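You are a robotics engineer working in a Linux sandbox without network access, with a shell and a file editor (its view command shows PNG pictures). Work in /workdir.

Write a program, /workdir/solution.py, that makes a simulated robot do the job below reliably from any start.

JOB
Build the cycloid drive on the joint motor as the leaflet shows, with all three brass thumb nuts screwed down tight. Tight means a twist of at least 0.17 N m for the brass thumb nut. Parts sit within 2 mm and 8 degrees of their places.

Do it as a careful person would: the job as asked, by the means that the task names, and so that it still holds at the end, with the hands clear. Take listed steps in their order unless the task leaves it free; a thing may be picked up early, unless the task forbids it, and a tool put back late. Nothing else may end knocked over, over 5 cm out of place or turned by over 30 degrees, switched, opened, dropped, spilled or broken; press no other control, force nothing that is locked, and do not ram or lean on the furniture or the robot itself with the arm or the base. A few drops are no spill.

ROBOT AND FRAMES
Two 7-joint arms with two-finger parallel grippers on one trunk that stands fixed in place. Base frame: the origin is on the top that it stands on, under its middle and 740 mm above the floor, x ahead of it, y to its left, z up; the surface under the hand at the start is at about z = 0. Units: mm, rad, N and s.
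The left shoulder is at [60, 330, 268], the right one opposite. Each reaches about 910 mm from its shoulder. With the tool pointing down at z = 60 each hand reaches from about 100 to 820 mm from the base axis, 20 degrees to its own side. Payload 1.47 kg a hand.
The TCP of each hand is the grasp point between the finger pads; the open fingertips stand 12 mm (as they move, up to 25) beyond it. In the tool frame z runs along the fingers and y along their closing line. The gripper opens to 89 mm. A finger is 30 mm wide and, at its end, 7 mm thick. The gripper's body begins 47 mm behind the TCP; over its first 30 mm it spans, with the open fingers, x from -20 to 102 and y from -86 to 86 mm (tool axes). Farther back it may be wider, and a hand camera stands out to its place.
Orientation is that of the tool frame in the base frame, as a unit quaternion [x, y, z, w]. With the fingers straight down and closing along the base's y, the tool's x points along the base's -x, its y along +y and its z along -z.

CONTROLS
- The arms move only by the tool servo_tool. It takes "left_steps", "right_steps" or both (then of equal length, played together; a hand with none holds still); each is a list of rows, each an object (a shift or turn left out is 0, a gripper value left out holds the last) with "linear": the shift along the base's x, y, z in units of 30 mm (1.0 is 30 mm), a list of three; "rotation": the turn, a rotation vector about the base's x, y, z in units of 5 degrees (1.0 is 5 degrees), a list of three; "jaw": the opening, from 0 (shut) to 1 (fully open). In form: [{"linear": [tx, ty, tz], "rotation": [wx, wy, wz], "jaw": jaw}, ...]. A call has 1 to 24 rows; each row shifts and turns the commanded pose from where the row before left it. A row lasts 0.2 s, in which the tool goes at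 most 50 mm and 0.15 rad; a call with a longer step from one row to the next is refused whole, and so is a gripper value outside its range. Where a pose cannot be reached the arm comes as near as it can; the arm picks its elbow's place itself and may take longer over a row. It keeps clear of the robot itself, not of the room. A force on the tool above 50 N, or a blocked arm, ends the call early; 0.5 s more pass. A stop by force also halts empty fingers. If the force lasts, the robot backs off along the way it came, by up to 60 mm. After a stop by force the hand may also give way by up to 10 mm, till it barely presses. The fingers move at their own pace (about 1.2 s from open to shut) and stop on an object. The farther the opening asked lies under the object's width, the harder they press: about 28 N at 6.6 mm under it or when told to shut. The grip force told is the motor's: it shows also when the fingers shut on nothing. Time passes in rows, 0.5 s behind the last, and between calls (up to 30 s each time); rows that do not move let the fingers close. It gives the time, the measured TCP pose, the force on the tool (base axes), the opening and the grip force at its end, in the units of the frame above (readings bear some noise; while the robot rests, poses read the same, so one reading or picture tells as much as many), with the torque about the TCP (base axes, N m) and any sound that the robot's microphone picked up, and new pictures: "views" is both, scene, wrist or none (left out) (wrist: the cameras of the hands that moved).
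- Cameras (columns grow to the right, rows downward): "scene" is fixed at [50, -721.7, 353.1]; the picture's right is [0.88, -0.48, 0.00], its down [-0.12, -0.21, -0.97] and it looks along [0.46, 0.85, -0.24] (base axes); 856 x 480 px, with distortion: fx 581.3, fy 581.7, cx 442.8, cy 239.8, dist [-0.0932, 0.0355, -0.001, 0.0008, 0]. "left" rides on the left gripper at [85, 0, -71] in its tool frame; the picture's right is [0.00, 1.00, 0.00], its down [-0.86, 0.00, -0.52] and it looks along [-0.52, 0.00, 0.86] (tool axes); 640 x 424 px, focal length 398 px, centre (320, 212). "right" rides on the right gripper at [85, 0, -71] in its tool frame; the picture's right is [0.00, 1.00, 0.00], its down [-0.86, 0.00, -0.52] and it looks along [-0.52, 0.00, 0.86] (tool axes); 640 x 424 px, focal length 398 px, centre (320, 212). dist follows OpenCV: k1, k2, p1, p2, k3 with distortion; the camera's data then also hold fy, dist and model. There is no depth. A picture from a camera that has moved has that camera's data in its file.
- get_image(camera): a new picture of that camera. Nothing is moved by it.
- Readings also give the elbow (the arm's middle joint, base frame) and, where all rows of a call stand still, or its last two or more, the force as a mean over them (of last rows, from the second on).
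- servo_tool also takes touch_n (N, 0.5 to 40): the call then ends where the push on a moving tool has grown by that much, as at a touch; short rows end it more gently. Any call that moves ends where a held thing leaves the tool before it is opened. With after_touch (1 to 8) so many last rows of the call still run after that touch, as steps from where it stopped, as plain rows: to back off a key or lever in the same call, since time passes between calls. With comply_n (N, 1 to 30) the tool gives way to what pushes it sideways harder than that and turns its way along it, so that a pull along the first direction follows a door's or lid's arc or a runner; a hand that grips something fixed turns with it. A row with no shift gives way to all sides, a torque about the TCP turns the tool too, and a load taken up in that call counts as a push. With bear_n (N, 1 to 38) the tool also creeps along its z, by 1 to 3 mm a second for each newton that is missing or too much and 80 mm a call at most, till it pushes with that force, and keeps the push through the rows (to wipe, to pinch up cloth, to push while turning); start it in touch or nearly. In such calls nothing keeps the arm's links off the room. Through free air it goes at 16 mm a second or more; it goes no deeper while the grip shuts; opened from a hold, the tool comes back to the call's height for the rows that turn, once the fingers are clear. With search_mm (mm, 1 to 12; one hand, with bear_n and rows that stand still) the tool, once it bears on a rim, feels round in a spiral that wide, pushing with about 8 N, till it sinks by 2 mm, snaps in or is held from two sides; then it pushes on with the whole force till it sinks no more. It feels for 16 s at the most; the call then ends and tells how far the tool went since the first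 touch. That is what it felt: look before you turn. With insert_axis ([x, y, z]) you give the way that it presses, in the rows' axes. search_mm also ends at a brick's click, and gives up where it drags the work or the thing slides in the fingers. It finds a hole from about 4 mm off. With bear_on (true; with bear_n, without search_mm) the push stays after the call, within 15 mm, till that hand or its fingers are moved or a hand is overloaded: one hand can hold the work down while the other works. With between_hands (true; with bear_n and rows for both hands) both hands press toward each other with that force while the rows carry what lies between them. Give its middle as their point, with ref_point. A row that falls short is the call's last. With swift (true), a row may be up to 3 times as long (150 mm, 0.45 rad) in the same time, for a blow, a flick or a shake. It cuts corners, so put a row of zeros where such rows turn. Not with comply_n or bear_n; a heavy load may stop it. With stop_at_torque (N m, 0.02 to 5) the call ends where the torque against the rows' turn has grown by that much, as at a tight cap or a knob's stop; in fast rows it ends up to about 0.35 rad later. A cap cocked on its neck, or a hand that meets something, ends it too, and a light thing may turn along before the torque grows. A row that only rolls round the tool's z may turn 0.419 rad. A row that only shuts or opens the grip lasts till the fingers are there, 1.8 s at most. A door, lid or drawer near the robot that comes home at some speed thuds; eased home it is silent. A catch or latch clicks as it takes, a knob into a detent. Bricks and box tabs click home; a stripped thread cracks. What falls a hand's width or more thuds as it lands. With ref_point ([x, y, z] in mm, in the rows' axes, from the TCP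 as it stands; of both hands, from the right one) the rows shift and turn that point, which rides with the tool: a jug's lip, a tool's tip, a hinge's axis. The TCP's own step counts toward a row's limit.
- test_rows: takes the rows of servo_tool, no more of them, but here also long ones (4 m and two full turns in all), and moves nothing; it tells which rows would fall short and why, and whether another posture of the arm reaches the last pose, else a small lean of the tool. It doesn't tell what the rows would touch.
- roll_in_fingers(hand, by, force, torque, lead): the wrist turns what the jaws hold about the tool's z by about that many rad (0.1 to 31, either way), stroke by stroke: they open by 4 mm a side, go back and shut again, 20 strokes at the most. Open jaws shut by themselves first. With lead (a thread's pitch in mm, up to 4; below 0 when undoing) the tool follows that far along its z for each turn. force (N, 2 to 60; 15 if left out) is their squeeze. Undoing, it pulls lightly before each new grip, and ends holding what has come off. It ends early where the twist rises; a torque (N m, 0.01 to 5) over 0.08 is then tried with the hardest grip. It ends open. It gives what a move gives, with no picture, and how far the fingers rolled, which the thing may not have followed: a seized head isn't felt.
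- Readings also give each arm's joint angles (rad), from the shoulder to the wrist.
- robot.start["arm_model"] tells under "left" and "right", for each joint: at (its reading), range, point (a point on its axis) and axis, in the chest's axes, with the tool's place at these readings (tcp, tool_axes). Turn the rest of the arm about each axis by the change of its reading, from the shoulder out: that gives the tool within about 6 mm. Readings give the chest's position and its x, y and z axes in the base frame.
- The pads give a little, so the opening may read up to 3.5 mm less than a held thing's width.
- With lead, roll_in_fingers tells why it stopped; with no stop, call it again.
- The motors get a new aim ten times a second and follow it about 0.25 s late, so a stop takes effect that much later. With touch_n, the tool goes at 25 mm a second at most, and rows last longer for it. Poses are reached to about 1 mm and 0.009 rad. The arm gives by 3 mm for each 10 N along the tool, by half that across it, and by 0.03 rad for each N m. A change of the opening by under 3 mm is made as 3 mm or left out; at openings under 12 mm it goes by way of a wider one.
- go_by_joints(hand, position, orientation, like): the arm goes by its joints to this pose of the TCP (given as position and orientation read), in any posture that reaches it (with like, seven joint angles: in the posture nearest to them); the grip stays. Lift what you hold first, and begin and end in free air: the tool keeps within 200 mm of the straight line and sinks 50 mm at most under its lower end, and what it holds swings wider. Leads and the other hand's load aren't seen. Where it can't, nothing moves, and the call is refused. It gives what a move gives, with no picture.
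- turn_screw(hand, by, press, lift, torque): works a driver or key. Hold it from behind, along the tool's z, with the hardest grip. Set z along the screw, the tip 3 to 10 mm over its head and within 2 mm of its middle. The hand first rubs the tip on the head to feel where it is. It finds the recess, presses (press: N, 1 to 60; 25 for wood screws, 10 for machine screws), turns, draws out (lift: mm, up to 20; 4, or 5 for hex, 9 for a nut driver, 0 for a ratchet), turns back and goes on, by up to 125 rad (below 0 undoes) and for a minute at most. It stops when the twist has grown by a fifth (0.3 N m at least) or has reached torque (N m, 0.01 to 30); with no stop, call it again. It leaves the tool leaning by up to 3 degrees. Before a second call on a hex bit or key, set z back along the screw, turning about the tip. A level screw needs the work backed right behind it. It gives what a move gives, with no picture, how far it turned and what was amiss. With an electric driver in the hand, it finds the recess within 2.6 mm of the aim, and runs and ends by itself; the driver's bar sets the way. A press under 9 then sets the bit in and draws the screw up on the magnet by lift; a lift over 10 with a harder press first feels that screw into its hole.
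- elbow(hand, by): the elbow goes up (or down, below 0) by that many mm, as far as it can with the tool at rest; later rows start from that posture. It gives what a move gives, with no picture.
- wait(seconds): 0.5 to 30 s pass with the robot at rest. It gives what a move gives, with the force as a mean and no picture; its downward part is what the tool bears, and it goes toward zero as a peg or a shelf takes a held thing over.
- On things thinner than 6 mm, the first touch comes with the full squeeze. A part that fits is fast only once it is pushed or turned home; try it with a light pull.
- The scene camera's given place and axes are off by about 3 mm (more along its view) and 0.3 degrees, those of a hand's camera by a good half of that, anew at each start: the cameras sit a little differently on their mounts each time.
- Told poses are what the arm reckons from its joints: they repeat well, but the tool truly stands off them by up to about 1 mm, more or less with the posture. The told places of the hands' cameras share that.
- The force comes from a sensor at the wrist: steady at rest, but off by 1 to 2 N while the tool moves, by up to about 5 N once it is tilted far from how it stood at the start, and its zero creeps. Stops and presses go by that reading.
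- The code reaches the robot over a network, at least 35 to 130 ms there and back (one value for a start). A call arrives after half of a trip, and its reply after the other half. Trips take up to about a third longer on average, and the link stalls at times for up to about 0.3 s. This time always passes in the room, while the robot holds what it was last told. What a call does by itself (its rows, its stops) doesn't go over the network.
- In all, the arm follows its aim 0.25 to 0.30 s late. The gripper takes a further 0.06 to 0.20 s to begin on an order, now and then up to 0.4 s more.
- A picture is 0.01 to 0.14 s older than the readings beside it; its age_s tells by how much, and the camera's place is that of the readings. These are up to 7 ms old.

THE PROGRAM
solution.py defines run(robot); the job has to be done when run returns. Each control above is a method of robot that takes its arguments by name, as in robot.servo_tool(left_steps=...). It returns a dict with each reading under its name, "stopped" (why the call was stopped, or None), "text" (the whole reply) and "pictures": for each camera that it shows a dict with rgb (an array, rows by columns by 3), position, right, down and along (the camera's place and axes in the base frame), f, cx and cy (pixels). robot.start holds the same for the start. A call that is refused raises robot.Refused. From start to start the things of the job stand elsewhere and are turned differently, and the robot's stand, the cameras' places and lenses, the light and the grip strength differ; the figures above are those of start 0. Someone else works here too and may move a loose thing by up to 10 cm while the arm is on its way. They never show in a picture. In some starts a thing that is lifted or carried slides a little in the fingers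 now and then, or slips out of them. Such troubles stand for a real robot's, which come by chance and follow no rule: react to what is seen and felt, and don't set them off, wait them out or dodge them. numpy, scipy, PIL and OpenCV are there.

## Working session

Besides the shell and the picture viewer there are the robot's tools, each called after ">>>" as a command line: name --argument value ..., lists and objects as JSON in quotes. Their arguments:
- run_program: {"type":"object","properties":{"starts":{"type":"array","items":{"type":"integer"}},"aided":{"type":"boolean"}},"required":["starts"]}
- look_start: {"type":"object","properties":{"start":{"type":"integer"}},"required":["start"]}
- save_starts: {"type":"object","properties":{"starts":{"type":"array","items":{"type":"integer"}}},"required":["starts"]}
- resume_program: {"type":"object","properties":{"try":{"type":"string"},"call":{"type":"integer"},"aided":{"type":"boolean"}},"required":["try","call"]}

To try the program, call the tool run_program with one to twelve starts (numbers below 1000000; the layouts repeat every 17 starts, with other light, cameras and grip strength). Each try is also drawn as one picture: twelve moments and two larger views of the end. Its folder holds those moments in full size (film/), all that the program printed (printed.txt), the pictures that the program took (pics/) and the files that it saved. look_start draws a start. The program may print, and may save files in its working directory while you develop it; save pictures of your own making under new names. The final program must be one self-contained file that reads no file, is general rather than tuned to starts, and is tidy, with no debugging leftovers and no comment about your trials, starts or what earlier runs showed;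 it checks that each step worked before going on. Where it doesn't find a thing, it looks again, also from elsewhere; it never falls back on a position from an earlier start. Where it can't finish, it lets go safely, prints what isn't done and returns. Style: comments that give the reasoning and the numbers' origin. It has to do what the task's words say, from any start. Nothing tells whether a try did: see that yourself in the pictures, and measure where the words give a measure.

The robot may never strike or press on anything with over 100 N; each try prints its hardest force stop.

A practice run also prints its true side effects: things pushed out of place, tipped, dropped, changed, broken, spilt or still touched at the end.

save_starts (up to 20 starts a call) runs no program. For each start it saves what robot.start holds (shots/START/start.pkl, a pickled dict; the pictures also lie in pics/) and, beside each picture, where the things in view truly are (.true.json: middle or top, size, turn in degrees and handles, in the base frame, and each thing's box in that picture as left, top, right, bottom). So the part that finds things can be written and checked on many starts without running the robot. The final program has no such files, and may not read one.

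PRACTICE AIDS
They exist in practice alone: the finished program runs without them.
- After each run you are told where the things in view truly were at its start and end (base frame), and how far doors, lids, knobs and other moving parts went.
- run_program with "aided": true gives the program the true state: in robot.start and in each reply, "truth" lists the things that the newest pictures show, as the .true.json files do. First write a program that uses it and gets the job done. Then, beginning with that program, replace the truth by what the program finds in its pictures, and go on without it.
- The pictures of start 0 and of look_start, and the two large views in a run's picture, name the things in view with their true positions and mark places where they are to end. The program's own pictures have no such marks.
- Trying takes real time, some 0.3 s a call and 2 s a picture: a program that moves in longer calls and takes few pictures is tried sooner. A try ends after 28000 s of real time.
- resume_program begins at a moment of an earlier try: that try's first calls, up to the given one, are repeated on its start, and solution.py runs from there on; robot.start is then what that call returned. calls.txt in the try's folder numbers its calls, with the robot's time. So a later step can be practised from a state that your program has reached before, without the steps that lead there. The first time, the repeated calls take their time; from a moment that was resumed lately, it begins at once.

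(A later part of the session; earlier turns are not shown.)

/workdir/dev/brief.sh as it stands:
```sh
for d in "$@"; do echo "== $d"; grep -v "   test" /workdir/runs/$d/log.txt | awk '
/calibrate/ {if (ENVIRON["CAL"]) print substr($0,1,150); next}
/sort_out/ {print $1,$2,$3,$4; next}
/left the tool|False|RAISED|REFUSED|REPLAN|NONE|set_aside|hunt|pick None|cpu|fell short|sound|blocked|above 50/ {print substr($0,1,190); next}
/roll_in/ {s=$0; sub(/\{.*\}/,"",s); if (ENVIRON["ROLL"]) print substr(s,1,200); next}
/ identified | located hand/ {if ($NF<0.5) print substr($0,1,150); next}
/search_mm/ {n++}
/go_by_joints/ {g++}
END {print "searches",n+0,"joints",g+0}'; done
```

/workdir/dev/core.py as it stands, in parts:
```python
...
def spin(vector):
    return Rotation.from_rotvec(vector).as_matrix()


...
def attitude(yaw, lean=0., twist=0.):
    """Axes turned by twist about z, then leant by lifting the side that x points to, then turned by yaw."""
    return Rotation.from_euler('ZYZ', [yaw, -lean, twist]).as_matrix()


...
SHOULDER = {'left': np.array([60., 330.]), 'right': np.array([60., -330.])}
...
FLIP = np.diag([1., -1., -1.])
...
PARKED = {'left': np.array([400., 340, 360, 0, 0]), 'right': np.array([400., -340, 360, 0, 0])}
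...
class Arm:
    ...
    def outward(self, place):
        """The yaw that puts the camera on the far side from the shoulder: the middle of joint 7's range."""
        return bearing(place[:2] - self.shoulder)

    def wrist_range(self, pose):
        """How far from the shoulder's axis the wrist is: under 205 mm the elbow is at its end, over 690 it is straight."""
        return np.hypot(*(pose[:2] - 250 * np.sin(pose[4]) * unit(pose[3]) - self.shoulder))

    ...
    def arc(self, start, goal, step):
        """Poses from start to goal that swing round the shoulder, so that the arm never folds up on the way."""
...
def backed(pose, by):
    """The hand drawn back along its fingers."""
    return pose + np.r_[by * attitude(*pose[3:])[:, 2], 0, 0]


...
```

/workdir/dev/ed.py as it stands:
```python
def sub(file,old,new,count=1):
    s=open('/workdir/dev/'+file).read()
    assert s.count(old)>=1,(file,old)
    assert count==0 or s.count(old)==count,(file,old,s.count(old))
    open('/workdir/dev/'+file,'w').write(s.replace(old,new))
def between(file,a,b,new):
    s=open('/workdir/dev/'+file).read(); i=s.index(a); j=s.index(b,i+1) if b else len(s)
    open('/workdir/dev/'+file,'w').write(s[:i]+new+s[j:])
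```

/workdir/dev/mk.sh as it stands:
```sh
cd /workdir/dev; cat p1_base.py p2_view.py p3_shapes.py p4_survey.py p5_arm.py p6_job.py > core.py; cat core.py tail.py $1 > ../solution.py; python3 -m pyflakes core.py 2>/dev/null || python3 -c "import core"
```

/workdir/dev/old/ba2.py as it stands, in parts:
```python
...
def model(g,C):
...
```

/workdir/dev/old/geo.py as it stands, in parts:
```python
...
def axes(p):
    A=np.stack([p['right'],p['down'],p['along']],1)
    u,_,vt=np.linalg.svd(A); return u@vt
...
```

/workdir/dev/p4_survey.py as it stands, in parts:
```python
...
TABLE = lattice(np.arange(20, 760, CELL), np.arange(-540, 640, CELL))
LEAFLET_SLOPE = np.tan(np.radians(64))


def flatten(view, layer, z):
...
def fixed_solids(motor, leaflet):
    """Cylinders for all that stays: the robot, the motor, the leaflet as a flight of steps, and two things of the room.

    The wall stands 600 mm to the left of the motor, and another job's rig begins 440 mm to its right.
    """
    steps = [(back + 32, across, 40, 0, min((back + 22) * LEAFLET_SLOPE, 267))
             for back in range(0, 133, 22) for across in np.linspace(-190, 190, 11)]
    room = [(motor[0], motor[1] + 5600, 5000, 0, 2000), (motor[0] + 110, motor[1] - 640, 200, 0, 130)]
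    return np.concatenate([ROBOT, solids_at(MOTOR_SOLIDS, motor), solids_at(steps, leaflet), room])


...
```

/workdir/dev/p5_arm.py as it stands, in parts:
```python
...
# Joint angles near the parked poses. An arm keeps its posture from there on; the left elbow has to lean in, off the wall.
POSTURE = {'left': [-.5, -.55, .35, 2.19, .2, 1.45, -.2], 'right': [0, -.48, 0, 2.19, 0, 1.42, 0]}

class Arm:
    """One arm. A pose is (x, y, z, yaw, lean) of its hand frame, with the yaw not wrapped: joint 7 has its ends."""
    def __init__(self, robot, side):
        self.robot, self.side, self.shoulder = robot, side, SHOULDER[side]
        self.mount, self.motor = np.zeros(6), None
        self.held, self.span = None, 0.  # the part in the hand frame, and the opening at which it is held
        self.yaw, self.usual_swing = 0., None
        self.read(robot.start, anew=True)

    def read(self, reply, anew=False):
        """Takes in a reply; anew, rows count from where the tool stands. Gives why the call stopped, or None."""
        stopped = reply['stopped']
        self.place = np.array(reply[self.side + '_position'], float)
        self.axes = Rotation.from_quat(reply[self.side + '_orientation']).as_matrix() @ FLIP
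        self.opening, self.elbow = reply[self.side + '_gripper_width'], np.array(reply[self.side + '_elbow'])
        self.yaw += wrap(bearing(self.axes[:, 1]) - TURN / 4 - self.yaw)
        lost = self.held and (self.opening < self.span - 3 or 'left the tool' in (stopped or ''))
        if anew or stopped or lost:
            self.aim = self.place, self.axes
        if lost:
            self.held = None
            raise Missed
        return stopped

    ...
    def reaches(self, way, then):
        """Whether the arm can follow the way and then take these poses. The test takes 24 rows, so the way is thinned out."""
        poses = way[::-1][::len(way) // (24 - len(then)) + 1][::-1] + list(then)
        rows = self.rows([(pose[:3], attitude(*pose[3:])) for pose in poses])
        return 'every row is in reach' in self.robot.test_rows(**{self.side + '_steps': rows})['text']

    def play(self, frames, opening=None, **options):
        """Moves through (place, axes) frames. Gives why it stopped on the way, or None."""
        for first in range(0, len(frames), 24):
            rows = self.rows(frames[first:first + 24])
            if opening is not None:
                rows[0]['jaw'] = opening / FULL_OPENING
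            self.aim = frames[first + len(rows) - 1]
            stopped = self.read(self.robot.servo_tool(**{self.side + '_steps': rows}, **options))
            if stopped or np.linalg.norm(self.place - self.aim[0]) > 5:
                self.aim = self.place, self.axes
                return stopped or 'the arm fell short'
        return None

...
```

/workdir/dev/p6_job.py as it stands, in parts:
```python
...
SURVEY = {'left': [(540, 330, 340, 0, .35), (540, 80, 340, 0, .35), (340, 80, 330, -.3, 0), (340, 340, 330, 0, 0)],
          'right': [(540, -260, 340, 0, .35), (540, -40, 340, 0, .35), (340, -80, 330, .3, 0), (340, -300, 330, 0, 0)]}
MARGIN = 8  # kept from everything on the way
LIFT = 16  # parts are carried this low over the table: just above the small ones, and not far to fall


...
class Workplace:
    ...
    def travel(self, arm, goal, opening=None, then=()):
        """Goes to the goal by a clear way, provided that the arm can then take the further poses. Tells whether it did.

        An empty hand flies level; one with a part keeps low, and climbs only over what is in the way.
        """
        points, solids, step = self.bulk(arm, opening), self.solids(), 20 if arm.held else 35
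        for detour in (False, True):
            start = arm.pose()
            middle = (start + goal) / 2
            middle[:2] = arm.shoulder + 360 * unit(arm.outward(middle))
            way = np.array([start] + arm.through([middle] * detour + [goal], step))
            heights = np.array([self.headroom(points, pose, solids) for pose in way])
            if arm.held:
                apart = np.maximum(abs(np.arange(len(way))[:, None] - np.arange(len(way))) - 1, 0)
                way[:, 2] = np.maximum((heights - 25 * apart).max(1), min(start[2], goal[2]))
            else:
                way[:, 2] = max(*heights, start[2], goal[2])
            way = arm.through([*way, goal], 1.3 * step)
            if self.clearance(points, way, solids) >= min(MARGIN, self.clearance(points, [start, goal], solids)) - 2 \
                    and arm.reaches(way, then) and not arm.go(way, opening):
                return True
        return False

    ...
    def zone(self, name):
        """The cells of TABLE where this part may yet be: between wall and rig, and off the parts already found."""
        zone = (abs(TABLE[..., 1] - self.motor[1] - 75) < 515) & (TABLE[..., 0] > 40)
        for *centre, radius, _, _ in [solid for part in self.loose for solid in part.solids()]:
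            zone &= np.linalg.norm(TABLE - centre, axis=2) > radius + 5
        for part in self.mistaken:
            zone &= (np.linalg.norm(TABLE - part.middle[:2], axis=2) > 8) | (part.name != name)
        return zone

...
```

```bash
cd /workdir; ls runs/024_start7 shots | head -30; python3 -c "
import pickle,numpy as np
s=pickle.load(open('shots/7/start.pkl','rb'))
import pprint; pprint.pprint(s['arm_model']['left']); print({k:v for k,v in s.items() if k not in ('pictures','arm_model','text','truth')})
L=pickle.load(open('dev/layouts.pkl','rb')); print(type(L), len(L)); print(L[0] if not isinstance(L,dict) else list(L.items())[0])
" | cut -c1-600
```

```text
runs/024_start7:
D.pkl
P.pkl
calls.txt
film
film.png
log.txt
pics
printed.txt
solution.py

shots:
0
1
10
11
12
13
14
15
16
2
3
4
5
6
7
8
9
{'at': [1.25262, -0.83689, -0.70023, 2.22425, -0.49986, 1.61495, -2.42653],
 'axis': [[0.0, 0.0, -1.0],
          [0.9498, 0.3129, 0.0],
          [0.2323, -0.7053, -0.6697],
          [0.5912, 0.6492, -0.4786],
          [-0.7545, 0.6549, -0.0437],
          [0.6555, 0.7552, 0.0004],
          [0.0, -0.0005, 1.0]],
 'point': [[60.0, 330.0, 0.0],
           [60.0, 330.0, 0.0],
           [-8.1, 536.7, 196.3],
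           [32.5, 521.7, 226.1],
           [313.0, 327.4, 309.0],
           [313.0, 327.4, 309.0],
           [370.4, 277.6, 212.0]],
 'range': [[-3.05433, 3.05433],
           [-2.02458, 2.05949],
           [-3.05433, 3.05433],
           [-0.05236, 3.15905],
           [-3.05433, 3.05433],
           [-1.65806, 3.10669],
           [-3.05433, 3.05433]],
 'slides': [False, False, False, False, False, False, False],
 'tcp': [370.4, 277.7, 62.2],
 'tool_axes': [[-1.0, -0.0003, 0.0],
               [-0.0003, 1.0, 0.0005],
               [0.0, 0.0005, -1.0]]}
{'stopped': None, 't': 0.0, 'left_position': [370.3, 277.8, 330.2], 'left_orientation': [0.0, 1.0, 0.0, 0.0], 'left_force': [0.0, 0.0, 0.0], 'left_torque': [0.0, 0.0, 0.0], 'left_gripper_width': 88.8, 'left_finger_force': 0.2, 'left_joint angles': [1.253, -0.838, -0.7, 2.224, -0.499, 1.614, -2.426], 'left_elbow': [32.1, 521.9, 494.0], 'right_position': [318.4, -35.6, 369.0], 'right_orientation': [0.0, 1.0, 0.0, 0.0], 'right_force': [0.0, 0.0, 0.0], 'right_torque': [0.0, 0.0, 0.0], 'right_gripper_width': 88.8, 'right_finger_force': 0.1, 'right_joint angles': [0.75, -0.284, 0.084, 1.93, 0.023, 1
<class 'dict'> 17
(0, {('bronze roller', (np.int64(397), np.int64(255))): -110.0, ('bronze roller', (np.int64(221), np.int64(187))): 35.0, ('bronze roller', (np.int64(553), np.int64(264))): 132.0, ('bronze roller', (np.int64(360), np.int64(454))): 80.0, ('bronze roller', (np.int64(363), np.int64(354))): -90.0, ('bronze roller', (np.int64(425), np.int64(188))): -5.0, ('small bearing', (np.int64(266), np.int64(-175))): 74.0, ('large bearing', (np.int64(488), np.int64(16))): -72.0, ('lobed disc', (np.int64(332), np.int64(-166))): -86.0, ('output hub', (np.int64(174), np.int64(-219))): 143.0, ('three-armed cover', 
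```

```bash
cd /workdir/dev; cat > ik.py <<'E'
import pickle,numpy as np
from core import *
S=pickle.load(open('/workdir/shots/7/start.pkl','rb'))
M=S['arm_model']['left']; CH=np.array([0,0,268.])
AX=np.array(M['axis']); AX/=np.linalg.norm(AX,axis=1)[:,None]; PT=np.array(M['point']); AT=np.array(M['at']); RG=np.array(M['range'])
def fk(q):
    R=np.eye(3); t=np.zeros(3); ax=[];pt=[]
    for a,p,d in zip(AX,PT,q-AT):
        ax.append(R@a); pt.append(R@p+t)
        r=spin(a*d); t=t+R@(p-r@p); R=R@r
    return R@np.array(M['tcp'])+t+CH,R@np.array(M['tool_axes']).T,np.array(ax),np.array(pt)+CH
def step(q,place,axes,W=np.ones(7),n=6):
    p0,R0,_,_=fk(q); rv=Rotation.from_matrix(axes@FLIP@R0.T).as_rotvec()
    for s in np.arange(1,n+1)/n:
      for _ in range(2):
        p,R,ax,pt=fk(q)
        e=np.r_[(p0+(place-p0)*s-p)/300,Rotation.from_matrix(spin(rv*s)@R0@R.T).as_rotvec()]
        J=np.r_[np.cross(ax,p-pt).T/300,ax.T]
        q=q+W*(J.T@np.linalg.solve((J*W)@J.T+1e-5*np.eye(6),e))
    return q
if __name__=='__main__':
    np.set_printoptions(suppress=True,precision=2,linewidth=200)
    D=pickle.load(open('/workdir/runs/024_start7/D.pkl','rb'))
    for way,qq,el in D:
        if way is None: q=np.array(qq); print('reset',fk(q)[3][3],el); continue
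        for p in way: q=step(q,p[:3],attitude(*p[3:]))
        print(fk(q)[3][3].round(),np.round(el),q-qq)
E
python3 ik.py
```

```text
reset [-18.27 279.41 550.74] [-18.0, 279.1, 551.1]
[-103.  280.  512.] [-102.  283.  513.] [-0.01 -0.01  0.01  0.    0.01 -0.   -0.01]
[-179.  338.  446.] [-178.  340.  446.] [-0.01 -0.    0.01 -0.    0.01  0.   -0.  ]
[-42. 287. 544.] [-41. 288. 545.] [-0.01 -0.    0.01 -0.   -0.    0.    0.  ]
[ 33. 280. 560.] [ 36. 282. 561.] [-0.02 -0.01  0.02  0.    0.02 -0.   -0.01]
[-90. 298. 523.] [-89. 300. 524.] [-0.01 -0.01  0.01  0.    0.01  0.   -0.  ]
[-160.  330.  468.] [-159.  331.  469.] [-0.   -0.01  0.    0.    0.    0.   -0.  ]
[-45. 279. 542.] [-43. 280. 543.] [-0.   -0.    0.01  0.    0.   -0.    0.  ]
[-28. 293. 550.] [-26. 295. 551.] [-0.02 -0.01  0.01  0.    0.01  0.   -0.01]
[ -3. 301. 558.] [ -2. 301. 558.] [ 0. -0.  0.  0.  0. -0.  0.]
[ 41. 300. 564.] [ 42. 300. 564.] [-0.01 -0.    0.01  0.    0.    0.   -0.  ]
[ 52. 298. 564.] [ 54. 298. 564.] [-0.01 -0.01  0.01  0.    0.01 -0.   -0.01]
[-116.  371.  504.] [-116.  370.  505.] [ 0.01 -0.   -0.01  0.   -0.   -0.    0.01]
[-34. 361. 549.] [-32. 361. 549.] [-0.   -0.01  0.    0.01  0.   -0.   -0.  ]
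[ 97. 323. 563.] [ 98. 323. 563.] [-0.01 -0.    0.01  0.   -0.   -0.   -0.  ]
[-45. 365. 544.] [-43. 367. 545.] [-0.01 -0.    0.01  0.    0.01  0.   -0.  ]
[-124.  377.  497.] [-124.  378.  497.] [-0.   -0.    0.    0.   -0.01  0.    0.  ]
[-155.  303.  472.] [-152.  306.  475.] [-0.01 -0.02  0.01  0.    0.02  0.01 -0.02]
[-133.  215.  464.] [-131.  217.  466.] [-0.01 -0.01  0.01  0.    0.01  0.   -0.01]
[-75. 163. 475.] [-73. 165. 477.] [-0.   -0.01 -0.    0.    0.01  0.01 -0.01]
[-65. 158. 476.] [-65. 161. 479.] [-0.01 -0.01  0.   -0.    0.01  0.01 -0.01]
[-21. 165. 502.] [-22. 168. 504.] [-0.01 -0.01  0.01 -0.    0.01  0.01 -0.01]
[  2. 180. 518.] [  2. 182. 520.] [-0.01 -0.01  0.01  0.    0.01  0.   -0.01]
[  8. 185. 523.] [  5. 187. 523.] [-0.02 -0.    0.02 -0.    0.01  0.   -0.02]
[  8. 182. 521.] [  3. 186. 522.] [-0.03 -0.    0.03 -0.    0.02  0.01 -0.02]
[-68. 152. 469.] [-68. 154. 471.] [-0.01 -0.01  0.01  0.    0.01  0.   -0.  ]
[-166.  180.  390.] [-167.  182.  392.] [-0.01 -0.01  0.    0.    0.01  0.01 -0.01]
[-183.  194.  372.] [-184.  195.  373.] [-0. -0.  0.  0.  0.  0. -0.]
[-143.  188.  433.] [-143.  190.  435.] [-0.01 -0.01  0.    0.    0.01  0.   -0.01]
[-89. 184. 480.] [-87. 188. 485.] [-0.01 -0.02  0.01 -0.    0.01  0.01 -0.02]
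[-51. 183. 502.] [-48. 187. 506.] [-0.01 -0.02  0.    0.    0.02  0.01 -0.02]
reset [ 11.38 186.39 524.21] [11.0, 185.9, 524.0]
[-93. 165. 463.] [-93. 168. 465.] [-0.01 -0.01  0.01 -0.    0.01  0.01 -0.  ]
[-194.  222.  379.] [-194.  225.  382.] [-0.01 -0.01  0.   -0.    0.01  0.01 -0.  ]
[-108.  168.  453.] [-106.  172.  458.] [-0.01 -0.02  0.   -0.    0.01  0.02 -0.01]
[-70. 146. 462.] [-68. 150. 468.] [-0.01 -0.02 -0.01 -0.    0.02  0.02 -0.01]
[-137.  189.  442.] [-135.  193.  446.] [-0.01 -0.02  0.   -0.    0.01  0.02 -0.01]
[-185.  226.  401.] [-185.  238.  410.] [-0.04 -0.03  0.02 -0.01  0.01  0.02 -0.03]
[-69. 158. 474.] [-67. 173. 486.] [-0.05 -0.06  0.02 -0.    0.04  0.04 -0.04]
[-78. 184. 488.] [-73. 198. 499.] [-0.04 -0.06  0.02 -0.01  0.04  0.03 -0.04]
[-64. 213. 512.] [-56. 227. 522.] [-0.06 -0.06  0.03 -0.01  0.07  0.04 -0.05]
[-18. 238. 540.] [ -5. 253. 548.] [-0.07 -0.07  0.05 -0.01  0.08  0.04 -0.06]
[ -4. 243. 545.] [  9. 255. 552.] [-0.06 -0.06  0.05 -0.01  0.07  0.03 -0.05]
[-160.  302.  467.] [-154.  312.  474.] [-0.05 -0.03  0.02 -0.    0.03  0.03 -0.03]
[-57. 302. 540.] [-55. 311. 542.] [-0.06 -0.01  0.05 -0.01  0.02  0.03 -0.02]
[ 96. 317. 563.] [ 98. 318. 563.] [-0.07 -0.01  0.07  0.    0.    0.01  0.01]
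[-63. 302. 538.] [-61. 311. 539.] [-0.05 -0.01  0.04 -0.    0.01  0.03 -0.  ]
[-172.  310.  453.] [-166.  319.  461.] [-0.04 -0.03  0.02 -0.    0.01  0.05  0.  ]
[-189.  258.  415.] [-183.  265.  428.] [-0.03 -0.05  0.01 -0.    0.03  0.05 -0.02]
[-152.  178.  412.] [-147.  185.  424.] [-0.02 -0.05 -0.   -0.    0.03  0.04 -0.02]
[-89. 128. 428.] [-85. 134. 438.] [-0.01 -0.04 -0.01 -0.    0.03  0.03 -0.01]
[-78. 123. 431.] [-75. 129. 442.] [-0.01 -0.04 -0.01 -0.    0.03  0.03 -0.01]
[-25. 120. 461.] [-23. 129. 471.] [-0.02 -0.05 -0.    0.    0.04  0.03 -0.02]
[ 12. 133. 486.] [ 11. 142. 494.] [-0.02 -0.03  0.01  0.    0.03  0.02 -0.02]
[ 30. 147. 501.] [ 25. 154. 506.] [-0.04 -0.02  0.02 -0.    0.03  0.02 -0.03]
[ 34. 149. 503.] [ 29. 155. 506.] [-0.03 -0.02  0.02 -0.    0.02  0.02 -0.02]
[-54. 113. 437.] [-55. 120. 445.] [-0.02 -0.03  0.01  0.    0.02  0.02 -0.02]
[-159.  146.  352.] [-159.  152.  363.] [-0.02 -0.04  0.   -0.    0.02  0.03 -0.01]
[-176.  162.  334.] [-178.  167.  341.] [-0.02 -0.02  0.   -0.    0.01  0.02 -0.01]
[-146.  153.  390.] [-145.  158.  399.] [-0.01 -0.03 -0.   -0.    0.02  0.03 -0.01]
[-103.  145.  435.] [-101.  151.  443.] [-0.02 -0.04 -0.   -0.    0.02  0.03 -0.02]
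[-72. 140. 456.] [-69. 147. 465.] [-0.01 -0.04 -0.01 -0.    0.03  0.03 -0.02]
```

```bash
cd /workdir/dev; cat > t_elbow.py <<'E'
from ik import *
np.set_printoptions(suppress=True,precision=2,linewidth=200)
class A(Arm):
    def __init__(s): s.shoulder=SHOULDER['left']
a=A(); rng=np.random.default_rng(0)
P=PARKED['left']
def to(q,s,g):
    ys=[]
    for p in a.arc(s,g,35): q=step(q,p[:3],attitude(*p[3:]),n=1); ys.append(fk(q)[3][3][1])
    return q,max(ys)
for post in ([-0.414,-0.485,0.286,2.1,0.131,1.511,-0.168],[-1.026,-0.663,0.675,2.082,0.398,1.602,-0.443],[-1.26,-.9,.8,2.05,.6,1.7,-.5]):
    q0=step(np.array(post),P[:3],attitude(0),n=3); print(q0,fk(q0)[3][3]); res=[]
    rng=np.random.default_rng(0)
    while len(res)<150:
        p=np.array([rng.uniform(120,560),rng.uniform(-100,450),28,0,rng.choice([0,0,0,-.45,.5,1.15])]); t=rng.uniform(-2.65,2.65); p[3]=a.outward(p)+t
        if not 205<a.wrist_range(p)<690 or np.hypot(*(p[:2]-a.shoulder))<110: continue
        m=np.array([rng.uniform(300,400),-70,75,0,0]); t2=rng.uniform(-2.4,2.4); m[3]=a.outward(m)+t2
        up=lambda p,z: np.r_[p[:2],z,p[3:]]
        way=[P,up(backed(p,160),360),backed(p,160),p,up(m,110),m,up(m,360),P]; q=q0; ys=[]
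        for s,g in zip(way,way[1:]): q,y=to(q,s,g); ys.append(y)
        res.append((max(ys[:3]),max(ys),fk(q)[3][3][1],*p[:2],t,p[4],t2))
    res=np.array(res); print(np.percentile(res[:,:3],[50,90,97,100],axis=0)); print(res[np.argsort(-res[:,1])[:6]])
E
time python3 t_elbow.py
```

```text
[-0.41 -0.49  0.29  2.1   0.13  1.51 -0.17] [-18.28 279.43 550.74]
[[325.9  357.59 315.02]
 [405.4  537.18 511.09]
 [552.91 610.53 548.07]
 [624.93 627.68 574.88]]
[[380.6  627.68 174.01 358.22 -38.06  -2.65   1.15   1.69]
 [405.37 627.66 229.53 477.43 267.34   2.43   1.15   1.19]
 [624.93 624.93 420.81 513.47 372.92  -0.65   1.15   1.  ]
 [624.42 624.42 219.37 540.02 174.94  -0.4    1.15   2.38]
 [614.47 614.47 490.66 380.64  13.87  -2.58   1.15  -1.63]
 [606.08 606.08 321.97 298.     9.18   0.43   1.15   0.83]]
[-1.03 -0.66  0.68  2.08  0.39  1.6  -0.45] [ 11.87 187.03 524.65]
[[269.97 332.3  260.19]
 [433.41 510.38 498.15]
 [502.69 560.91 529.01]
 [621.42 621.42 572.86]]
[[621.42 621.42 343.76 435.31 104.73  -0.48  -0.45   2.38]
 [393.39 591.86 332.66 477.43 267.34   2.43   1.15   1.19]
 [589.76 589.76 572.86 380.64  13.87  -2.58   1.15  -1.63]
 [574.4  575.87 253.47 358.22 -38.06  -2.65   1.15   1.69]
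 [454.16 570.71 570.71 442.08 237.91   1.16  -0.45   1.24]
 [485.39 549.85 549.85 420.2  363.33   0.41  -0.45   0.08]]
[-1.29 -0.81  0.78  2.06  0.54  1.7  -0.61] [ 43.42 139.81 496.44]
[[202.56 235.67 180.93]
 [427.96 481.08 421.07]
 [515.08 552.95 482.25]
 [581.68 623.03 532.54]]
[[521.76 623.03 517.11 511.54  46.14  -2.62   0.5    0.85]
 [418.94 589.82 411.69 513.47 372.92  -0.65   1.15   1.  ]
 [171.54 584.53 382.85 537.54 153.02  -0.01   1.15   1.37]
 [581.68 581.68 445.15 380.64  13.87  -2.58   1.15  -1.63]
 [571.05 571.05 333.72 358.22 -38.06  -2.65   1.15   1.69]
 [270.2  532.54 532.54 420.2  363.33   0.41  -0.45   0.08]]
real	0m22.855s
user	0m23.011s
sys	0m0.036s
```

```bash
cd /workdir/dev; cat > e.py <<'E'
from ed import *
sub('p5_arm.py',"[-.5, -.55, .35, 2.19, .2, 1.45, -.2]","[-1., -.7, .7, 2.1, .4, 1.6, -.45]")
sub('p5_arm.py',"""        self.opening, self.elbow = reply[self.side + '_gripper_width'], np.array(reply[self.side + '_elbow'])
""","""        self.opening, self.elbow = reply[self.side + '_gripper_width'], np.array(reply[self.side + '_elbow'])
        self.joints = np.array(reply[self.side + '_joint angles'])
""")
sub('p5_arm.py',"""        self.robot, self.side, self.shoulder = robot, side, SHOULDER[side]
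""","""        self.robot, self.side, self.shoulder = robot, side, SHOULDER[side]
        self.model, self.chest = robot.start['arm_model'][side], robot.start['chest position']
""")
sub('p5_arm.py',"""    def play(self""","""    def elbow_way(self, poses):
        \"\"\"Where the elbow goes as the hand takes these poses: the arm turns its joints as little as it can.\"\"\"
        joints, way = self.joints, []
        for pose in np.repeat(poses, 2, 0):  # two Newton steps to each
            axes = np.r_[self.model['axis'], self.model['tool_axes']]
            points = np.r_[self.model['point'], [self.model['tcp']]] + self.chest
            for k, turn in reversed(list(enumerate(spin(axes[:7] * (joints - self.model['at'])[:, None])))):
                axes[k:], points[k:] = axes[k:] @ turn.T, (points[k:] - points[k]) @ turn.T + points[k]
            way.append(points[3])
            off = np.r_[pose[:3] - points[7], Rotation.from_matrix(attitude(*pose[3:]) @ FLIP @ axes[7:]).as_rotvec()]
            joints = joints + np.linalg.pinv(np.c_[np.cross(axes[:7], points[7] - points[:7]), axes[:7]].T) @ off
        return np.array(way)

    def play(self""")
sub('p4_survey.py',"""LEAFLET_SLOPE = np.tan(np.radians(64))
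""","""LEAFLET_SLOPE = np.tan(np.radians(64))
WALL, RIG = 600, -440  # y from the motor of the wall on the left and of another job's rig on the right
""")
sub('p4_survey.py','''    """Cylinders for all that stays: the robot, the motor, the leaflet as a flight of steps, and two things of the room.

    The wall stands 600 mm to the left of the motor, and another job's rig begins 440 mm to its right.
    """
''','''    """Cylinders for all that stays: the robot, the motor, the leaflet as a flight of steps, the wall and the rig."""
''')
sub('p4_survey.py',"motor[1] + 5600, 5000, 0, 2000), (motor[0] + 110, motor[1] - 640, 200","motor[1] + WALL + 5000, 5000, 0, 2000), (motor[0] + 110, motor[1] + RIG - 200, 200")
sub('p6_job.py',"zone = (abs(TABLE[..., 1] - self.motor[1] - 75) < 515) & (TABLE[..., 0] > 40)","zone = (TABLE[..., 0] > 40) & (TABLE[..., 1] > self.motor[1] + RIG) & (TABLE[..., 1] < self.motor[1] + WALL - 10)")
sub('p6_job.py',"""        for detour in (False, True):
            start = arm.pose()
""","""        for detour in (False, True):
            start, limit = arm.pose(), max(self.motor[1] + WALL - FOREARM, arm.elbow[1] + 5)
""")
sub('p6_job.py',"""                    and arm.reaches(way, then) and not""","""                    and arm.elbow_way([*way, *then])[:, 1].max() < limit and arm.reaches(way, then) and not""")
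sub('p6_job.py',"""MARGIN = 8  # kept from everything on the way
""","""MARGIN = 8  # kept from everything on the way
FOREARM = 135  # kept between elbow and wall: the forearm's axis passes 78 mm off the elbow, and it is 45 mm in radius
""")
E
python3 e.py; sh mk.sh; cat > t_elbow2.py <<'E'
from ik import *
import time
np.set_printoptions(suppress=True,precision=2,linewidth=200)
class R: start=S
a=Arm(R,'left')
D=pickle.load(open('/workdir/runs/024_start7/D.pkl','rb'))
err=[]
for way,qq,el in D:
    if way is not None: t=time.time(); e=a.elbow_way(way)[-1]; err.append(e-el); dt=(time.time()-t)/len(way)
    a.joints=np.array(qq)
print(abs(np.array(err)).max(0),dt)
for sh in [(0, 0), (-25, 70), (30, -70)]:
    a.joints=np.array([-1.026,-0.663,0.675,2.082,0.398,1.602,-0.443]); stops=[PARKED['left']]+[p+np.r_[sh,0,0,0] for p in SURVEY['left']]+[PARKED['left']]
    w=a.elbow_way([p for s,g in zip(stops,stops[1:]) for p in a.arc(s,g,40)]); print(w.max(0),w.min(0),w[-1])
E
python3 t_elbow2.py
```

```text
[5.82 7.4  5.85] 0.000961462656656901
[ 50.02 228.29 541.58] [-61.08 166.8  508.46] [ -5.78 228.29 539.99]
[ 46.49 224.21 545.29] [-96.71 170.26 485.19] [ -5.21 224.21 538.57]
[ 89.81 235.73 542.  ] [-49.81 151.4  504.38] [ -8.43 235.73 542.  ]
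```

>>> run_program --starts '[9,5,6,7]' --aided true

```text
start 9: the program ran to its end; ended at 1317 s after 680 calls; force stops 0; side effects: none; picture: runs/025_start9/film.png
truly, at the start (base frame, mm): bronze roller middle [286.0, -186.0, 7.0], turned -135.0 degrees; bronze roller middle [183.0, 246.0, 7.0], turned 90.0 degrees; bronze roller middle [283.0, 81.0, 7.0], turned 161.0 degrees; bronze roller middle [436.0, 47.0, 7.0], turned -27.0 degrees; bronze roller middle [522.0, -46.0, 7.0], turned 87.0 degrees; bronze roller middle [149.0, 239.0, 7.0], turned -121.0 degrees; bronze roller middle [233.0, 250.0, 7.0], turned -108.0 degrees; bronze roller middle [299.0, 304.0, 7.0], turned -176.0 degrees; small bearing middle [326.0, -372.0, 7.0], turned 36.0 degrees; large bearing middle [215.0, -81.0, 5.0], turned -64.0 degrees; lobed disc middle [158.0, 38.0, 9.0], turned -93.0 degrees; output hub middle [147.0, -242.0, 25.0], turned 176.0 degrees; three-armed cover middle [421.0, -329.0, 9.0], turned -85.0 degrees; brass thumb nut middle [380.0, 209.0, 7.0], turned 148.0 degrees; brass thumb nut middle [514.0, 38.0, 7.0], turned -135.0 degrees; brass thumb nut middle [460.0, -91.0, 7.0], turned -94.0 degrees
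truly, at the end (base frame, mm): bronze roller middle [375.0, -70.0, 53.0], turned -157.0 degrees; bronze roller middle [307.0, -99.0, 53.0], turned 53.0 degrees; bronze roller middle [335.0, -30.0, 53.0], turned 146.0 degrees; bronze roller middle [364.0, -42.0, 53.0], turned -48.0 degrees; bronze roller middle [306.0, -42.0, 53.0], turned -161.0 degrees; bronze roller middle [335.0, -110.0, 53.0], turned -127.0 degrees; bronze roller middle [295.0, -70.0, 53.0], turned -121.0 degrees; bronze roller middle [363.0, -98.0, 53.0], turned 132.0 degrees; large bearing middle [335.0, -70.0, 74.0], turned -169.0 degrees; lobed disc middle [336.0, -72.0, 55.0], turned -141.0 degrees; output hub middle [335.0, -70.0, 73.0], turned 167.0 degrees; three-armed cover middle [351.0, -70.0, 80.0], turned -90.0 degrees; brass thumb nut middle [303.0, -125.0, 83.0], turned 78.0 degrees; brass thumb nut middle [303.0, -16.0, 83.0], turned 72.0 degrees; brass thumb nut middle [398.0, -70.0, 83.0], turned -38.0 degrees
The drive is built and its three nuts are tight.

start 5: the program ran to its end; ended at 1693 s after 714 calls; force stops 0; side effects: none; picture: runs/025_start5/film.png
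truly, at the start (base frame, mm): bronze roller middle [304.0, 99.0, 7.0], turned -83.0 degrees; bronze roller middle [175.0, 121.0, 7.0], turned -101.0 degrees; bronze roller middle [399.0, 130.0, 7.0], turned -29.0 degrees; bronze roller middle [292.0, 356.0, 7.0], turned -171.0 degrees; bronze roller middle [466.0, -145.0, 7.0], turned 96.0 degrees; bronze roller middle [223.0, -82.0, 7.0], turned -176.0 degrees; bronze roller middle [205.0, 268.0, 7.0], turned 46.0 degrees; bronze roller middle [481.0, 139.0, 7.0], turned 149.0 degrees; small bearing middle [338.0, -343.0, 7.0], turned 41.0 degrees; large bearing middle [510.0, -24.0, 5.0], turned -77.0 degrees; lobed disc middle [204.0, -177.0, 9.0], turned -154.0 degrees; output hub middle [141.0, -12.0, 25.0], turned 56.0 degrees; three-armed cover middle [458.0, -266.0, 9.0], turned -96.0 degrees; brass thumb nut middle [232.0, 114.0, 7.0], turned 88.0 degrees; brass thumb nut middle [150.0, 233.0, 7.0], turned -90.0 degrees; brass thumb nut middle [212.0, 325.0, 7.0], turned -21.0 degrees
truly, at the end (base frame, mm): bronze roller middle [375.0, -20.0, 53.0], turned -48.0 degrees; bronze roller middle [307.0, 8.0, 53.0], turned -108.0 degrees; bronze roller middle [364.0, -48.0, 53.0], turned 151.0 degrees; bronze roller middle [335.0, -60.0, 53.0], turned 32.0 degrees; bronze roller middle [295.0, -20.0, 53.0], turned 150.0 degrees; large bearing middle [335.0, -20.0, 74.0], turned -174.0 degrees; lobed disc middle [336.0, -23.0, 55.0], turned -139.0 degrees; output hub middle [335.0, -20.0, 73.0], turned 66.0 degrees; three-armed cover middle [350.0, -20.0, 80.0], turned -90.0 degrees; brass thumb nut middle [398.0, -20.0, 83.0], turned 92.0 degrees; brass thumb nut middle [304.0, 34.0, 83.0], turned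 -113.0 degrees; brass thumb nut middle [303.0, -75.0, 83.0], turned -109.0 degrees
The drive is built and its three nuts are tight.

start 6: the program ran to its end; ended at 2340 s after 1694 calls; force stops 0; side effects: none; picture: runs/025_start6/film.png
truly, at the start (base frame, mm): bronze roller middle [286.0, 249.0, 7.0], turned 40.0 degrees; bronze roller middle [412.0, 161.0, 7.0], turned 3.0 degrees; bronze roller middle [439.0, 334.0, 7.0], turned 61.0 degrees; bronze roller middle [214.0, -70.0, 7.0], turned 75.0 degrees; bronze roller middle [451.0, -24.0, 7.0], turned 50.0 degrees; bronze roller middle [357.0, 201.0, 7.0], turned -177.0 degrees; small bearing middle [222.0, 50.0, 7.0], turned -180.0 degrees; large bearing middle [161.0, -21.0, 5.0], turned -76.0 degrees; lobed disc middle [238.0, -178.0, 9.0], turned -148.0 degrees; output hub middle [442.0, -303.0, 25.0], turned -87.0 degrees; three-armed cover middle [417.0, -182.0, 9.0], turned 15.0 degrees; brass thumb nut middle [570.0, 298.0, 7.0], turned -166.0 degrees; brass thumb nut middle [468.0, 226.0, 7.0], turned 23.0 degrees; brass thumb nut middle [462.0, 29.0, 7.0], turned 148.0 degrees; cycloid drive leaflet middle [668.0, 20.0, 133.0], turned -89.0 degrees
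truly, at the end (base frame, mm): bronze roller middle [295.0, 30.0, 53.0], turned 10.0 degrees; bronze roller middle [375.0, 30.0, 53.0], turned 25.0 degrees; bronze roller middle [335.0, -10.0, 53.0], turned 8.0 degrees; bronze roller middle [307.0, 58.0, 53.0], turned -135.0 degrees; bronze roller middle [363.0, 58.0, 53.0], turned 105.0 degrees; bronze roller middle [471.0, 10.0, 7.0], turned 99.0 degrees; bronze roller middle [335.0, 70.0, 53.0], turned -156.0 degrees; bronze roller middle [307.0, 1.0, 53.0], turned 61.0 degrees; small bearing middle [222.0, 50.0, 7.0], turned -180.0 degrees; large bearing middle [161.0, -21.0, 5.0], turned -76.0 degrees; lobed disc middle [238.0, -178.0, 9.0], turned -148.0 degrees; output hub middle [442.0, -303.0, 25.0], turned -87.0 degrees; three-armed cover middle [417.0, -182.0, 9.0], turned 15.0 degrees; brass thumb nut middle [570.0, 298.0, 7.0], turned -166.0 degrees; brass thumb nut middle [468.0, 226.0, 7.0], turned 23.0 degrees; brass thumb nut middle [462.0, 29.0, 7.0], turned 148.0 degrees
Not finished: the roller could not be put in its place. Still to be put on: {'roller': 1, 'small bearing': 1, 'disc': 1, 'hub': 1, 'large bearing': 1, 'cover': 1, 'nut': 3}

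start 7: the program ran to its end; ended at 1358 s after 683 calls; force stops 0; side effects: none; picture: runs/025_start7/film.png
truly, at the start (base frame, mm): bronze roller middle [513.0, 153.0, 7.0], turned 140.0 degrees; bronze roller middle [417.0, 346.0, 7.0], turned 89.0 degrees; bronze roller middle [234.0, 119.0, 7.0], turned 41.0 degrees; bronze roller middle [316.0, 421.0, 7.0], turned 105.0 degrees; bronze roller middle [449.0, 231.0, 7.0], turned -173.0 degrees; bronze roller middle [158.0, 63.0, 7.0], turned 61.0 degrees; bronze roller middle [505.0, 92.0, 7.0], turned -112.0 degrees; small bearing middle [459.0, 21.0, 7.0], turned 28.0 degrees; large bearing middle [382.0, -236.0, 5.0], turned -10.0 degrees; lobed disc middle [501.0, -83.0, 9.0], turned 169.0 degrees; output hub middle [400.0, -108.0, 25.0], turned 35.0 degrees; three-armed cover middle [246.0, -39.0, 9.0], turned -100.0 degrees; brass thumb nut middle [463.0, 287.0, 7.0], turned -166.0 degrees; brass thumb nut middle [505.0, 6.0, 7.0], turned 107.0 degrees; brass thumb nut middle [297.0, 303.0, 7.0], turned 42.0 degrees; cycloid drive leaflet middle [664.0, 130.0, 133.0], turned -90.0 degrees
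truly, at the end (base frame, mm): bronze roller middle [307.0, 158.0, 53.0], turned 155.0 degrees; bronze roller middle [364.0, 102.0, 53.0], turned -155.0 degrees; bronze roller middle [335.0, 90.0, 53.0], turned 38.0 degrees; bronze roller middle [375.0, 130.0, 53.0], turned -165.0 degrees; bronze roller middle [295.0, 130.0, 53.0], turned 92.0 degrees; large bearing middle [335.0, 130.0, 74.0], turned 35.0 degrees; lobed disc middle [337.0, 128.0, 55.0], turned -142.0 degrees; output hub middle [335.0, 130.0, 73.0], turned 62.0 degrees; three-armed cover middle [351.0, 131.0, 80.0], turned -90.0 degrees; brass thumb nut middle [304.0, 185.0, 83.0], turned 169.0 degrees; brass thumb nut middle [304.0, 75.0, 83.0], turned 111.0 degrees; brass thumb nut middle [398.0, 130.0, 83.0], turned -14.0 degrees; cycloid drive leaflet middle [664.0, 130.0, 133.0], turned -90.0 degrees
The drive is built and its three nuts are tight.
```

```bash
cd /workdir/dev; ROLL=1 sh brief.sh 025_start9 025_start5 025_start7; sh brief.sh 025_start6 | head -70
```

```text
== 025_start9
[67 92] sort_out 16/16
[245 292] set_aside roller [288.17 205.35   7.  ] tilt 0.00 yaw 0.02 hand [313.73 191.39 107.38  -0.5   -0.3 ]
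[323 369] set_aside roller [288.17 205.35   7.  ] tilt 0.00 yaw 0.00 hand [317.44 205.35 107.4    0.    -0.3 ]
[380 455] set_aside roller [241.14 143.49   7.  ] tilt 0.00 yaw -0.02 hand [261.65 122.37 107.41  -0.8   -0.3 ]
[511 641] set_aside hub [ 299.48 -228.75   36.  ] tilt 0.00 yaw 0.76 hand [ 324.44 -197.29  129.43    0.9    -0.3 ]
[613 834]    roll_in_fingers right  [397.9, -70.2, 108.3] [-0.1, 0.2, 0.2] 35.6  ['fingers rolled: 18.326']
[614 895]    roll_in_fingers right  [397.8, -70.4, 106.2] [0.1, -0.2, 0.3] 35.6  ['fingers rolled: 15.708']
[615 928]    roll_in_fingers right  [397.9, -70.3, 105.3] [0.0, -0.1, 0.3] 35.6 the twist at the wrist rose to the torque asked for ['fingers rolled: 4.049']
[640 1021]    roll_in_fingers right  [304.0, -15.6, 108.4] [0.1, -0.2, 0.2] 35.6  ['fingers rolled: 18.326']
[641 1080]    roll_in_fingers right  [303.8, -15.1, 104.4] [0.0, -0.2, 0.1] 35.2  ['fingers rolled: 15.882']
[642 1114]    roll_in_fingers right  [303.3, -15.9, 103.8] [0.1, -0.1, 0.1] 35.6 the twist at the wrist rose to the torque asked for ['fingers rolled: 3.892']
[672 1213]    roll_in_fingers left  [303.3, -123.8, 106.0] [-0.3, -0.5, 0.2] 35.2  ['fingers rolled: 18.326']
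[673 1272]    roll_in_fingers left  [302.4, -123.4, 101.3] [-0.5, -0.6, 0.3] 35.2  ['fingers rolled: 15.533']
[674 1306]    roll_in_fingers left  [303.7, -123.9, 101.6] [-0.5, -0.4, 0.3] 35.2 the twist at the wrist rose to the torque asked for ['fingers rolled: 4.067']
[680 1317] cpu 60 elbow y (381.0, 375, [164.2, 225.8, 73.9])
searches 2 joints 12
== 025_start5
[67 88] sort_out 16/16
[169 226] pick None
[173 230] identified roller [ 474.41 -143.71    7.  ] tilt 0.00 yaw -0.00 share 0.00
[174 231] examine RAISED Missed()
[202 264] sort_out 13/13
[342 416] set_aside roller [288.17 205.35   7.  ] tilt 0.00 yaw 0.02 hand [314.13 191.17 106.7   -0.5   -0.3 ]
[375 461]    servo_tool left {} [423.2, 262.2, 362.8] [0.1, 0.0, 0.2] 18.9 stopped in row 24 (left hand): the arm was blocked (forearm on something outside); the com []
[562 770]    roll_in_fingers left  [399.3, -19.5, 108.0] [0.4, -0.6, 0.0] 35.6  ['fingers rolled: 18.326']
[563 829]    roll_in_fingers left  [397.8, -19.8, 104.8] [0.7, -0.3, -0.2] 35.6  ['fingers rolled: 15.533']
[564 909]    roll_in_fingers left  [398.0, -19.9, 102.2] [0.7, -0.3, -0.1] 35.3  ['fingers rolled: 11.606']
[565 994]    roll_in_fingers left  [398.2, -19.5, 102.4] [0.5, -0.4, -0.4] 35.6  ['fingers rolled: 11.641']
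[566 1031]    roll_in_fingers left  [397.8, -19.5, 102.1] [0.6, -0.7, -0.3] 35.6 the twist at the wrist rose to the torque asked for ['fingers rolled: 2.077']
[595 1071] set_aside nut [258.86 162.5    7.5 ] tilt 0.00 yaw 0.09 hand [277.96 146.42 107.18  -0.7   -0.3 ]
[622 1166]    roll_in_fingers left  [303.3, 34.8, 106.8] [0.7, -1.0, -0.2] 35.6  ['fingers rolled: 18.326']
[623 1226]    roll_in_fingers left  [303.9, 34.5, 103.4] [1.0, -0.3, -0.9] 35.3  ['fingers rolled: 15.708']
[624 1262]    roll_in_fingers left  [304.0, 34.9, 102.7] [0.8, -1.1, -0.2] 35.6 the twist at the wrist rose to the torque asked for ['fingers rolled: 4.276']
[678 1303] set_aside nut [320.  330.    7.5] tilt 0.00 yaw 0.00 hand [344.6  330.   106.58   0.    -0.3 ]
[703 1398]    roll_in_fingers left  [303.6, -74.4, 107.7] [1.1, -0.6, 0.1] 35.6  ['fingers rolled: 18.326']
[704 1457]    roll_in_fingers left  [303.5, -74.2, 103.8] [0.9, -1.0, -0.2] 35.3  ['fingers rolled: 15.533']
[705 1520]    roll_in_fingers left  [303.9, -74.6, 101.9] [1.4, -0.4, -0.1] 35.3  ['fingers rolled: 11.606']
[706 1594]    roll_in_fingers left  [304.2, -74.0, 103.1] [1.3, -0.8, -0.7] 35.3  ['fingers rolled: 11.1']
[707 1656]    roll_in_fingers left  [304.2, -74.1, 103.0] [1.2, -0.9, -0.4] 35.3  ['fingers rolled: 10.402']
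[708 1684]    roll_in_fingers left  [303.2, -75.5, 101.5] [1.4, -0.7, -0.4] 35.6 it turns too hard, or the strokes slip, at about 0.23 N m ['fingers rolled: 2.234']
[714 1693] cpu 61 elbow y (499.1, 375, [423.2, 262.2, 362.8])
searches 0 joints 14
== 025_start7
[68 91] sort_out 15/16
[98 139] sort_out 16/16
[129 185] identified roller [455.92  20.45   7.01] tilt 0.00 yaw -0.00 share 0.41
[132 188] identified roller [455.76  20.49   7.02] tilt 0.00 yaw -0.00 share 0.34
[133 190] examine RAISED Missed()
[162 224] sort_out 15/15
[173 243] examine REPLAN
[174 244] pick None
[185 258] examine REPLAN
[186 259] pick None
[378 510] set_aside roller [288.17 454.65   7.  ] tilt 0.00 yaw -0.03 hand [322.52 473.41 102.72   0.5   -0.45]
[446 602] identified disc [499.73 -82.09  13.94] tilt 0.00 yaw 0.71 share 0.45
[447 603] examine RAISED Missed()
[475 635] sort_out 7/7
[610 868]    roll_in_fingers left  [398.0, 130.2, 108.5] [0.1, 0.9, 0.0] 35.6  ['fingers rolled: 18.326']
[611 928]    roll_in_fingers left  [398.0, 130.3, 106.2] [-0.3, 0.8, -0.1] 35.6  ['fingers rolled: 15.708']
[612 962]    roll_in_fingers left  [397.4, 130.2, 105.6] [-0.2, 0.4, -0.2] 35.6 the twist at the wrist rose to the torque asked for ['fingers rolled: 4.049']
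[642 1061]    roll_in_fingers left  [303.5, 184.9, 106.3] [-0.1, 0.7, 0.0] 35.2  ['fingers rolled: 19.199']
[643 1122]    roll_in_fingers left  [303.2, 185.1, 103.3] [-0.3, 0.7, -0.2] 35.2  ['fingers rolled: 15.708']
[644 1155]    roll_in_fingers left  [303.9, 184.2, 102.3] [-0.2, 0.8, 0.1] 35.2 the twist at the wrist rose to the torque asked for ['fingers rolled: 3.194']
[674 1255]    roll_in_fingers left  [303.6, 75.8, 108.7] [0.0, 0.7, 0.0] 36.0  ['fingers rolled: 19.373']
[675 1317]    roll_in_fingers left  [303.5, 76.1, 107.4] [0.1, 0.9, -0.2] 36.0  ['fingers rolled: 15.708']
[676 1350]    roll_in_fingers left  [303.4, 75.7, 106.7] [0.0, 0.9, -0.4] 36.4 the twist at the wrist rose to the torque asked for ['fingers rolled: 3.194']
[683 1358] cpu 67 elbow y (521.9, 1, [370.3, 277.8, 330.1])
searches 1 joints 18
== 025_start6
[67 86] sort_out 16/16
[86 115]    servo_tool right {} [415.9, 2.6, 123.0] [0.1, -0.2, -0.8] 0.0 stopped in row 7 (right hand): the held thing left the tool; the commanded pose is now the []
[86 115] play RAISED Missed()
[114 148] sort_out 15/16
[141 184] sort_out 15/16
[159 217] hunt roller* [386.  98.  10.] tilt 0.00 yaw 0.00
[159 217] approach roller* [386.  98.  10.] tilt 0.00 yaw 0.00 NONE
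[190 266] approach roller* [386.  98.  10.] tilt 0.00 yaw 0.00 NONE
[217 300] approach roller* [386.  98.  10.] tilt 0.00 yaw 0.00 NONE
[225 311] identified roller [357.45 200.47   7.  ] tilt 0.00 yaw -0.00 share 0.43
[226 313] examine RAISED Missed()
[254 345] sort_out 13/14
[281 381] sort_out 13/14
[299 412] hunt roller* [  46. -202.  101.] tilt 0.00 yaw 0.00
[321 453] set_aside roller [367.15 162.2    7.  ] tilt 0.00 yaw -0.07 hand [367.81 171.44 107.64   1.5    0.  ]
[460 605] set_aside roller [221.62 126.34   7.  ] tilt 0.00 yaw -0.35 hand [226.56  97.67 106.6   -1.4   -0.3 ]
[525 698] identified roller* [  49.05 -211.26   98.42] tilt 0.03 yaw 0.00 share 0.32
[528 701] identified roller* [  44.93 -206.57   93.01] tilt 0.02 yaw 0.00 share 0.14
[529 702] examine RAISED Missed()
[557 734] sort_out 8/9
[584 766] sort_out 8/9
[602 796] hunt roller* [386.  98.  10.] tilt 0.00 yaw 0.00
[602 796] approach roller* [386.  98.  10.] tilt 0.00 yaw 0.00 NONE
[602 796] pick RAISED Missed()
[632 844] sort_out 8/9
[659 877] sort_out 8/9
[677 906] hunt roller* [604. 606.  53.] tilt 0.00 yaw 0.00
[685 928] identified roller* [612.88 596.69  48.93] tilt 0.02 yaw -0.00 share 0.18
[686 929] examine RAISED Missed()
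[714 962] sort_out 8/9
[741 996] sort_out 8/9
[759 1027] hunt roller* [  46. -216.  101.] tilt 0.00 yaw 0.00
[768 1048] identified roller* [  41.91 -213.8   102.48] tilt 0.04 yaw 0.00 share 0.32
[771 1052] identified roller* [  45.73 -212.73  103.72] tilt 0.01 yaw 0.00 share 0.13
[772 1054] examine RAISED Missed()
[800 1088] sort_out 8/9
[827 1123] sort_out 8/9
[845 1155] hunt roller* [612. 586.  69.] tilt 0.00 yaw 0.00
[853 1176] identified roller* [607. 580.  63.] tilt 0.00 yaw 0.00 share 0.00
[854 1177] examine RAISED Missed()
[882 1212] sort_out 8/9
[909 1248] sort_out 8/9
[927 1280] hunt roller* [352. 604.  53.] tilt 0.00 yaw 0.00
[935 1301] identified roller* [349.85 595.78  52.72] tilt 0.00 yaw -0.00 share 0.08
[936 1303] examine RAISED Missed()
[965 1335] sort_out 8/9
[992 1370] sort_out 9/9
[997 1390] identified roller [223.62  46.78   7.01] tilt 0.00 yaw -0.00 share 0.39
[1000 1393] identified roller [223.37  47.14   7.01] tilt 0.00 yaw -0.00 share 0.35
[1001 1394] examine RAISED Missed()
[1030 1429] sort_out 8/9
[1057 1461] sort_out 8/9
[1075 1493] hunt roller* [388.  98.  10.] tilt 0.00 yaw 0.00
[1075 1493] approach roller* [388.  98.  10.] tilt 0.00 yaw 0.00 NONE
[1075 1493] pick RAISED Missed()
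[1105 1537] sort_out 8/9
[1132 1571] sort_out 8/9
[1150 1604] hunt roller* [640. 606.  53.] tilt 0.00 yaw 0.00
[1158 1624] identified roller* [632.17 601.02  47.03] tilt 1.54 yaw -0.06 share 0.29
[1159 1625] examine RAISED Missed()
[1187 1659] sort_out 8/9
[1214 1694] sort_out 8/9
[1232 1724] hunt roller* [  48. -204.  101.] tilt 0.00 yaw 0.00
[1241 1748] identified roller* [  52.1  -201.23   96.19] tilt 0.04 yaw 0.00 share 0.32
[1244 1751] identified roller* [  49.34 -197.57   89.31] tilt 0.01 yaw -0.00 share 0.19
[1245 1753] examine RAISED Missed()
[1273 1786] sort_out 8/9
[1300 1820] sort_out 8/9
[1318 1851] hunt roller* [  64. -256.  101.] tilt 0.00 yaw 0.00
```

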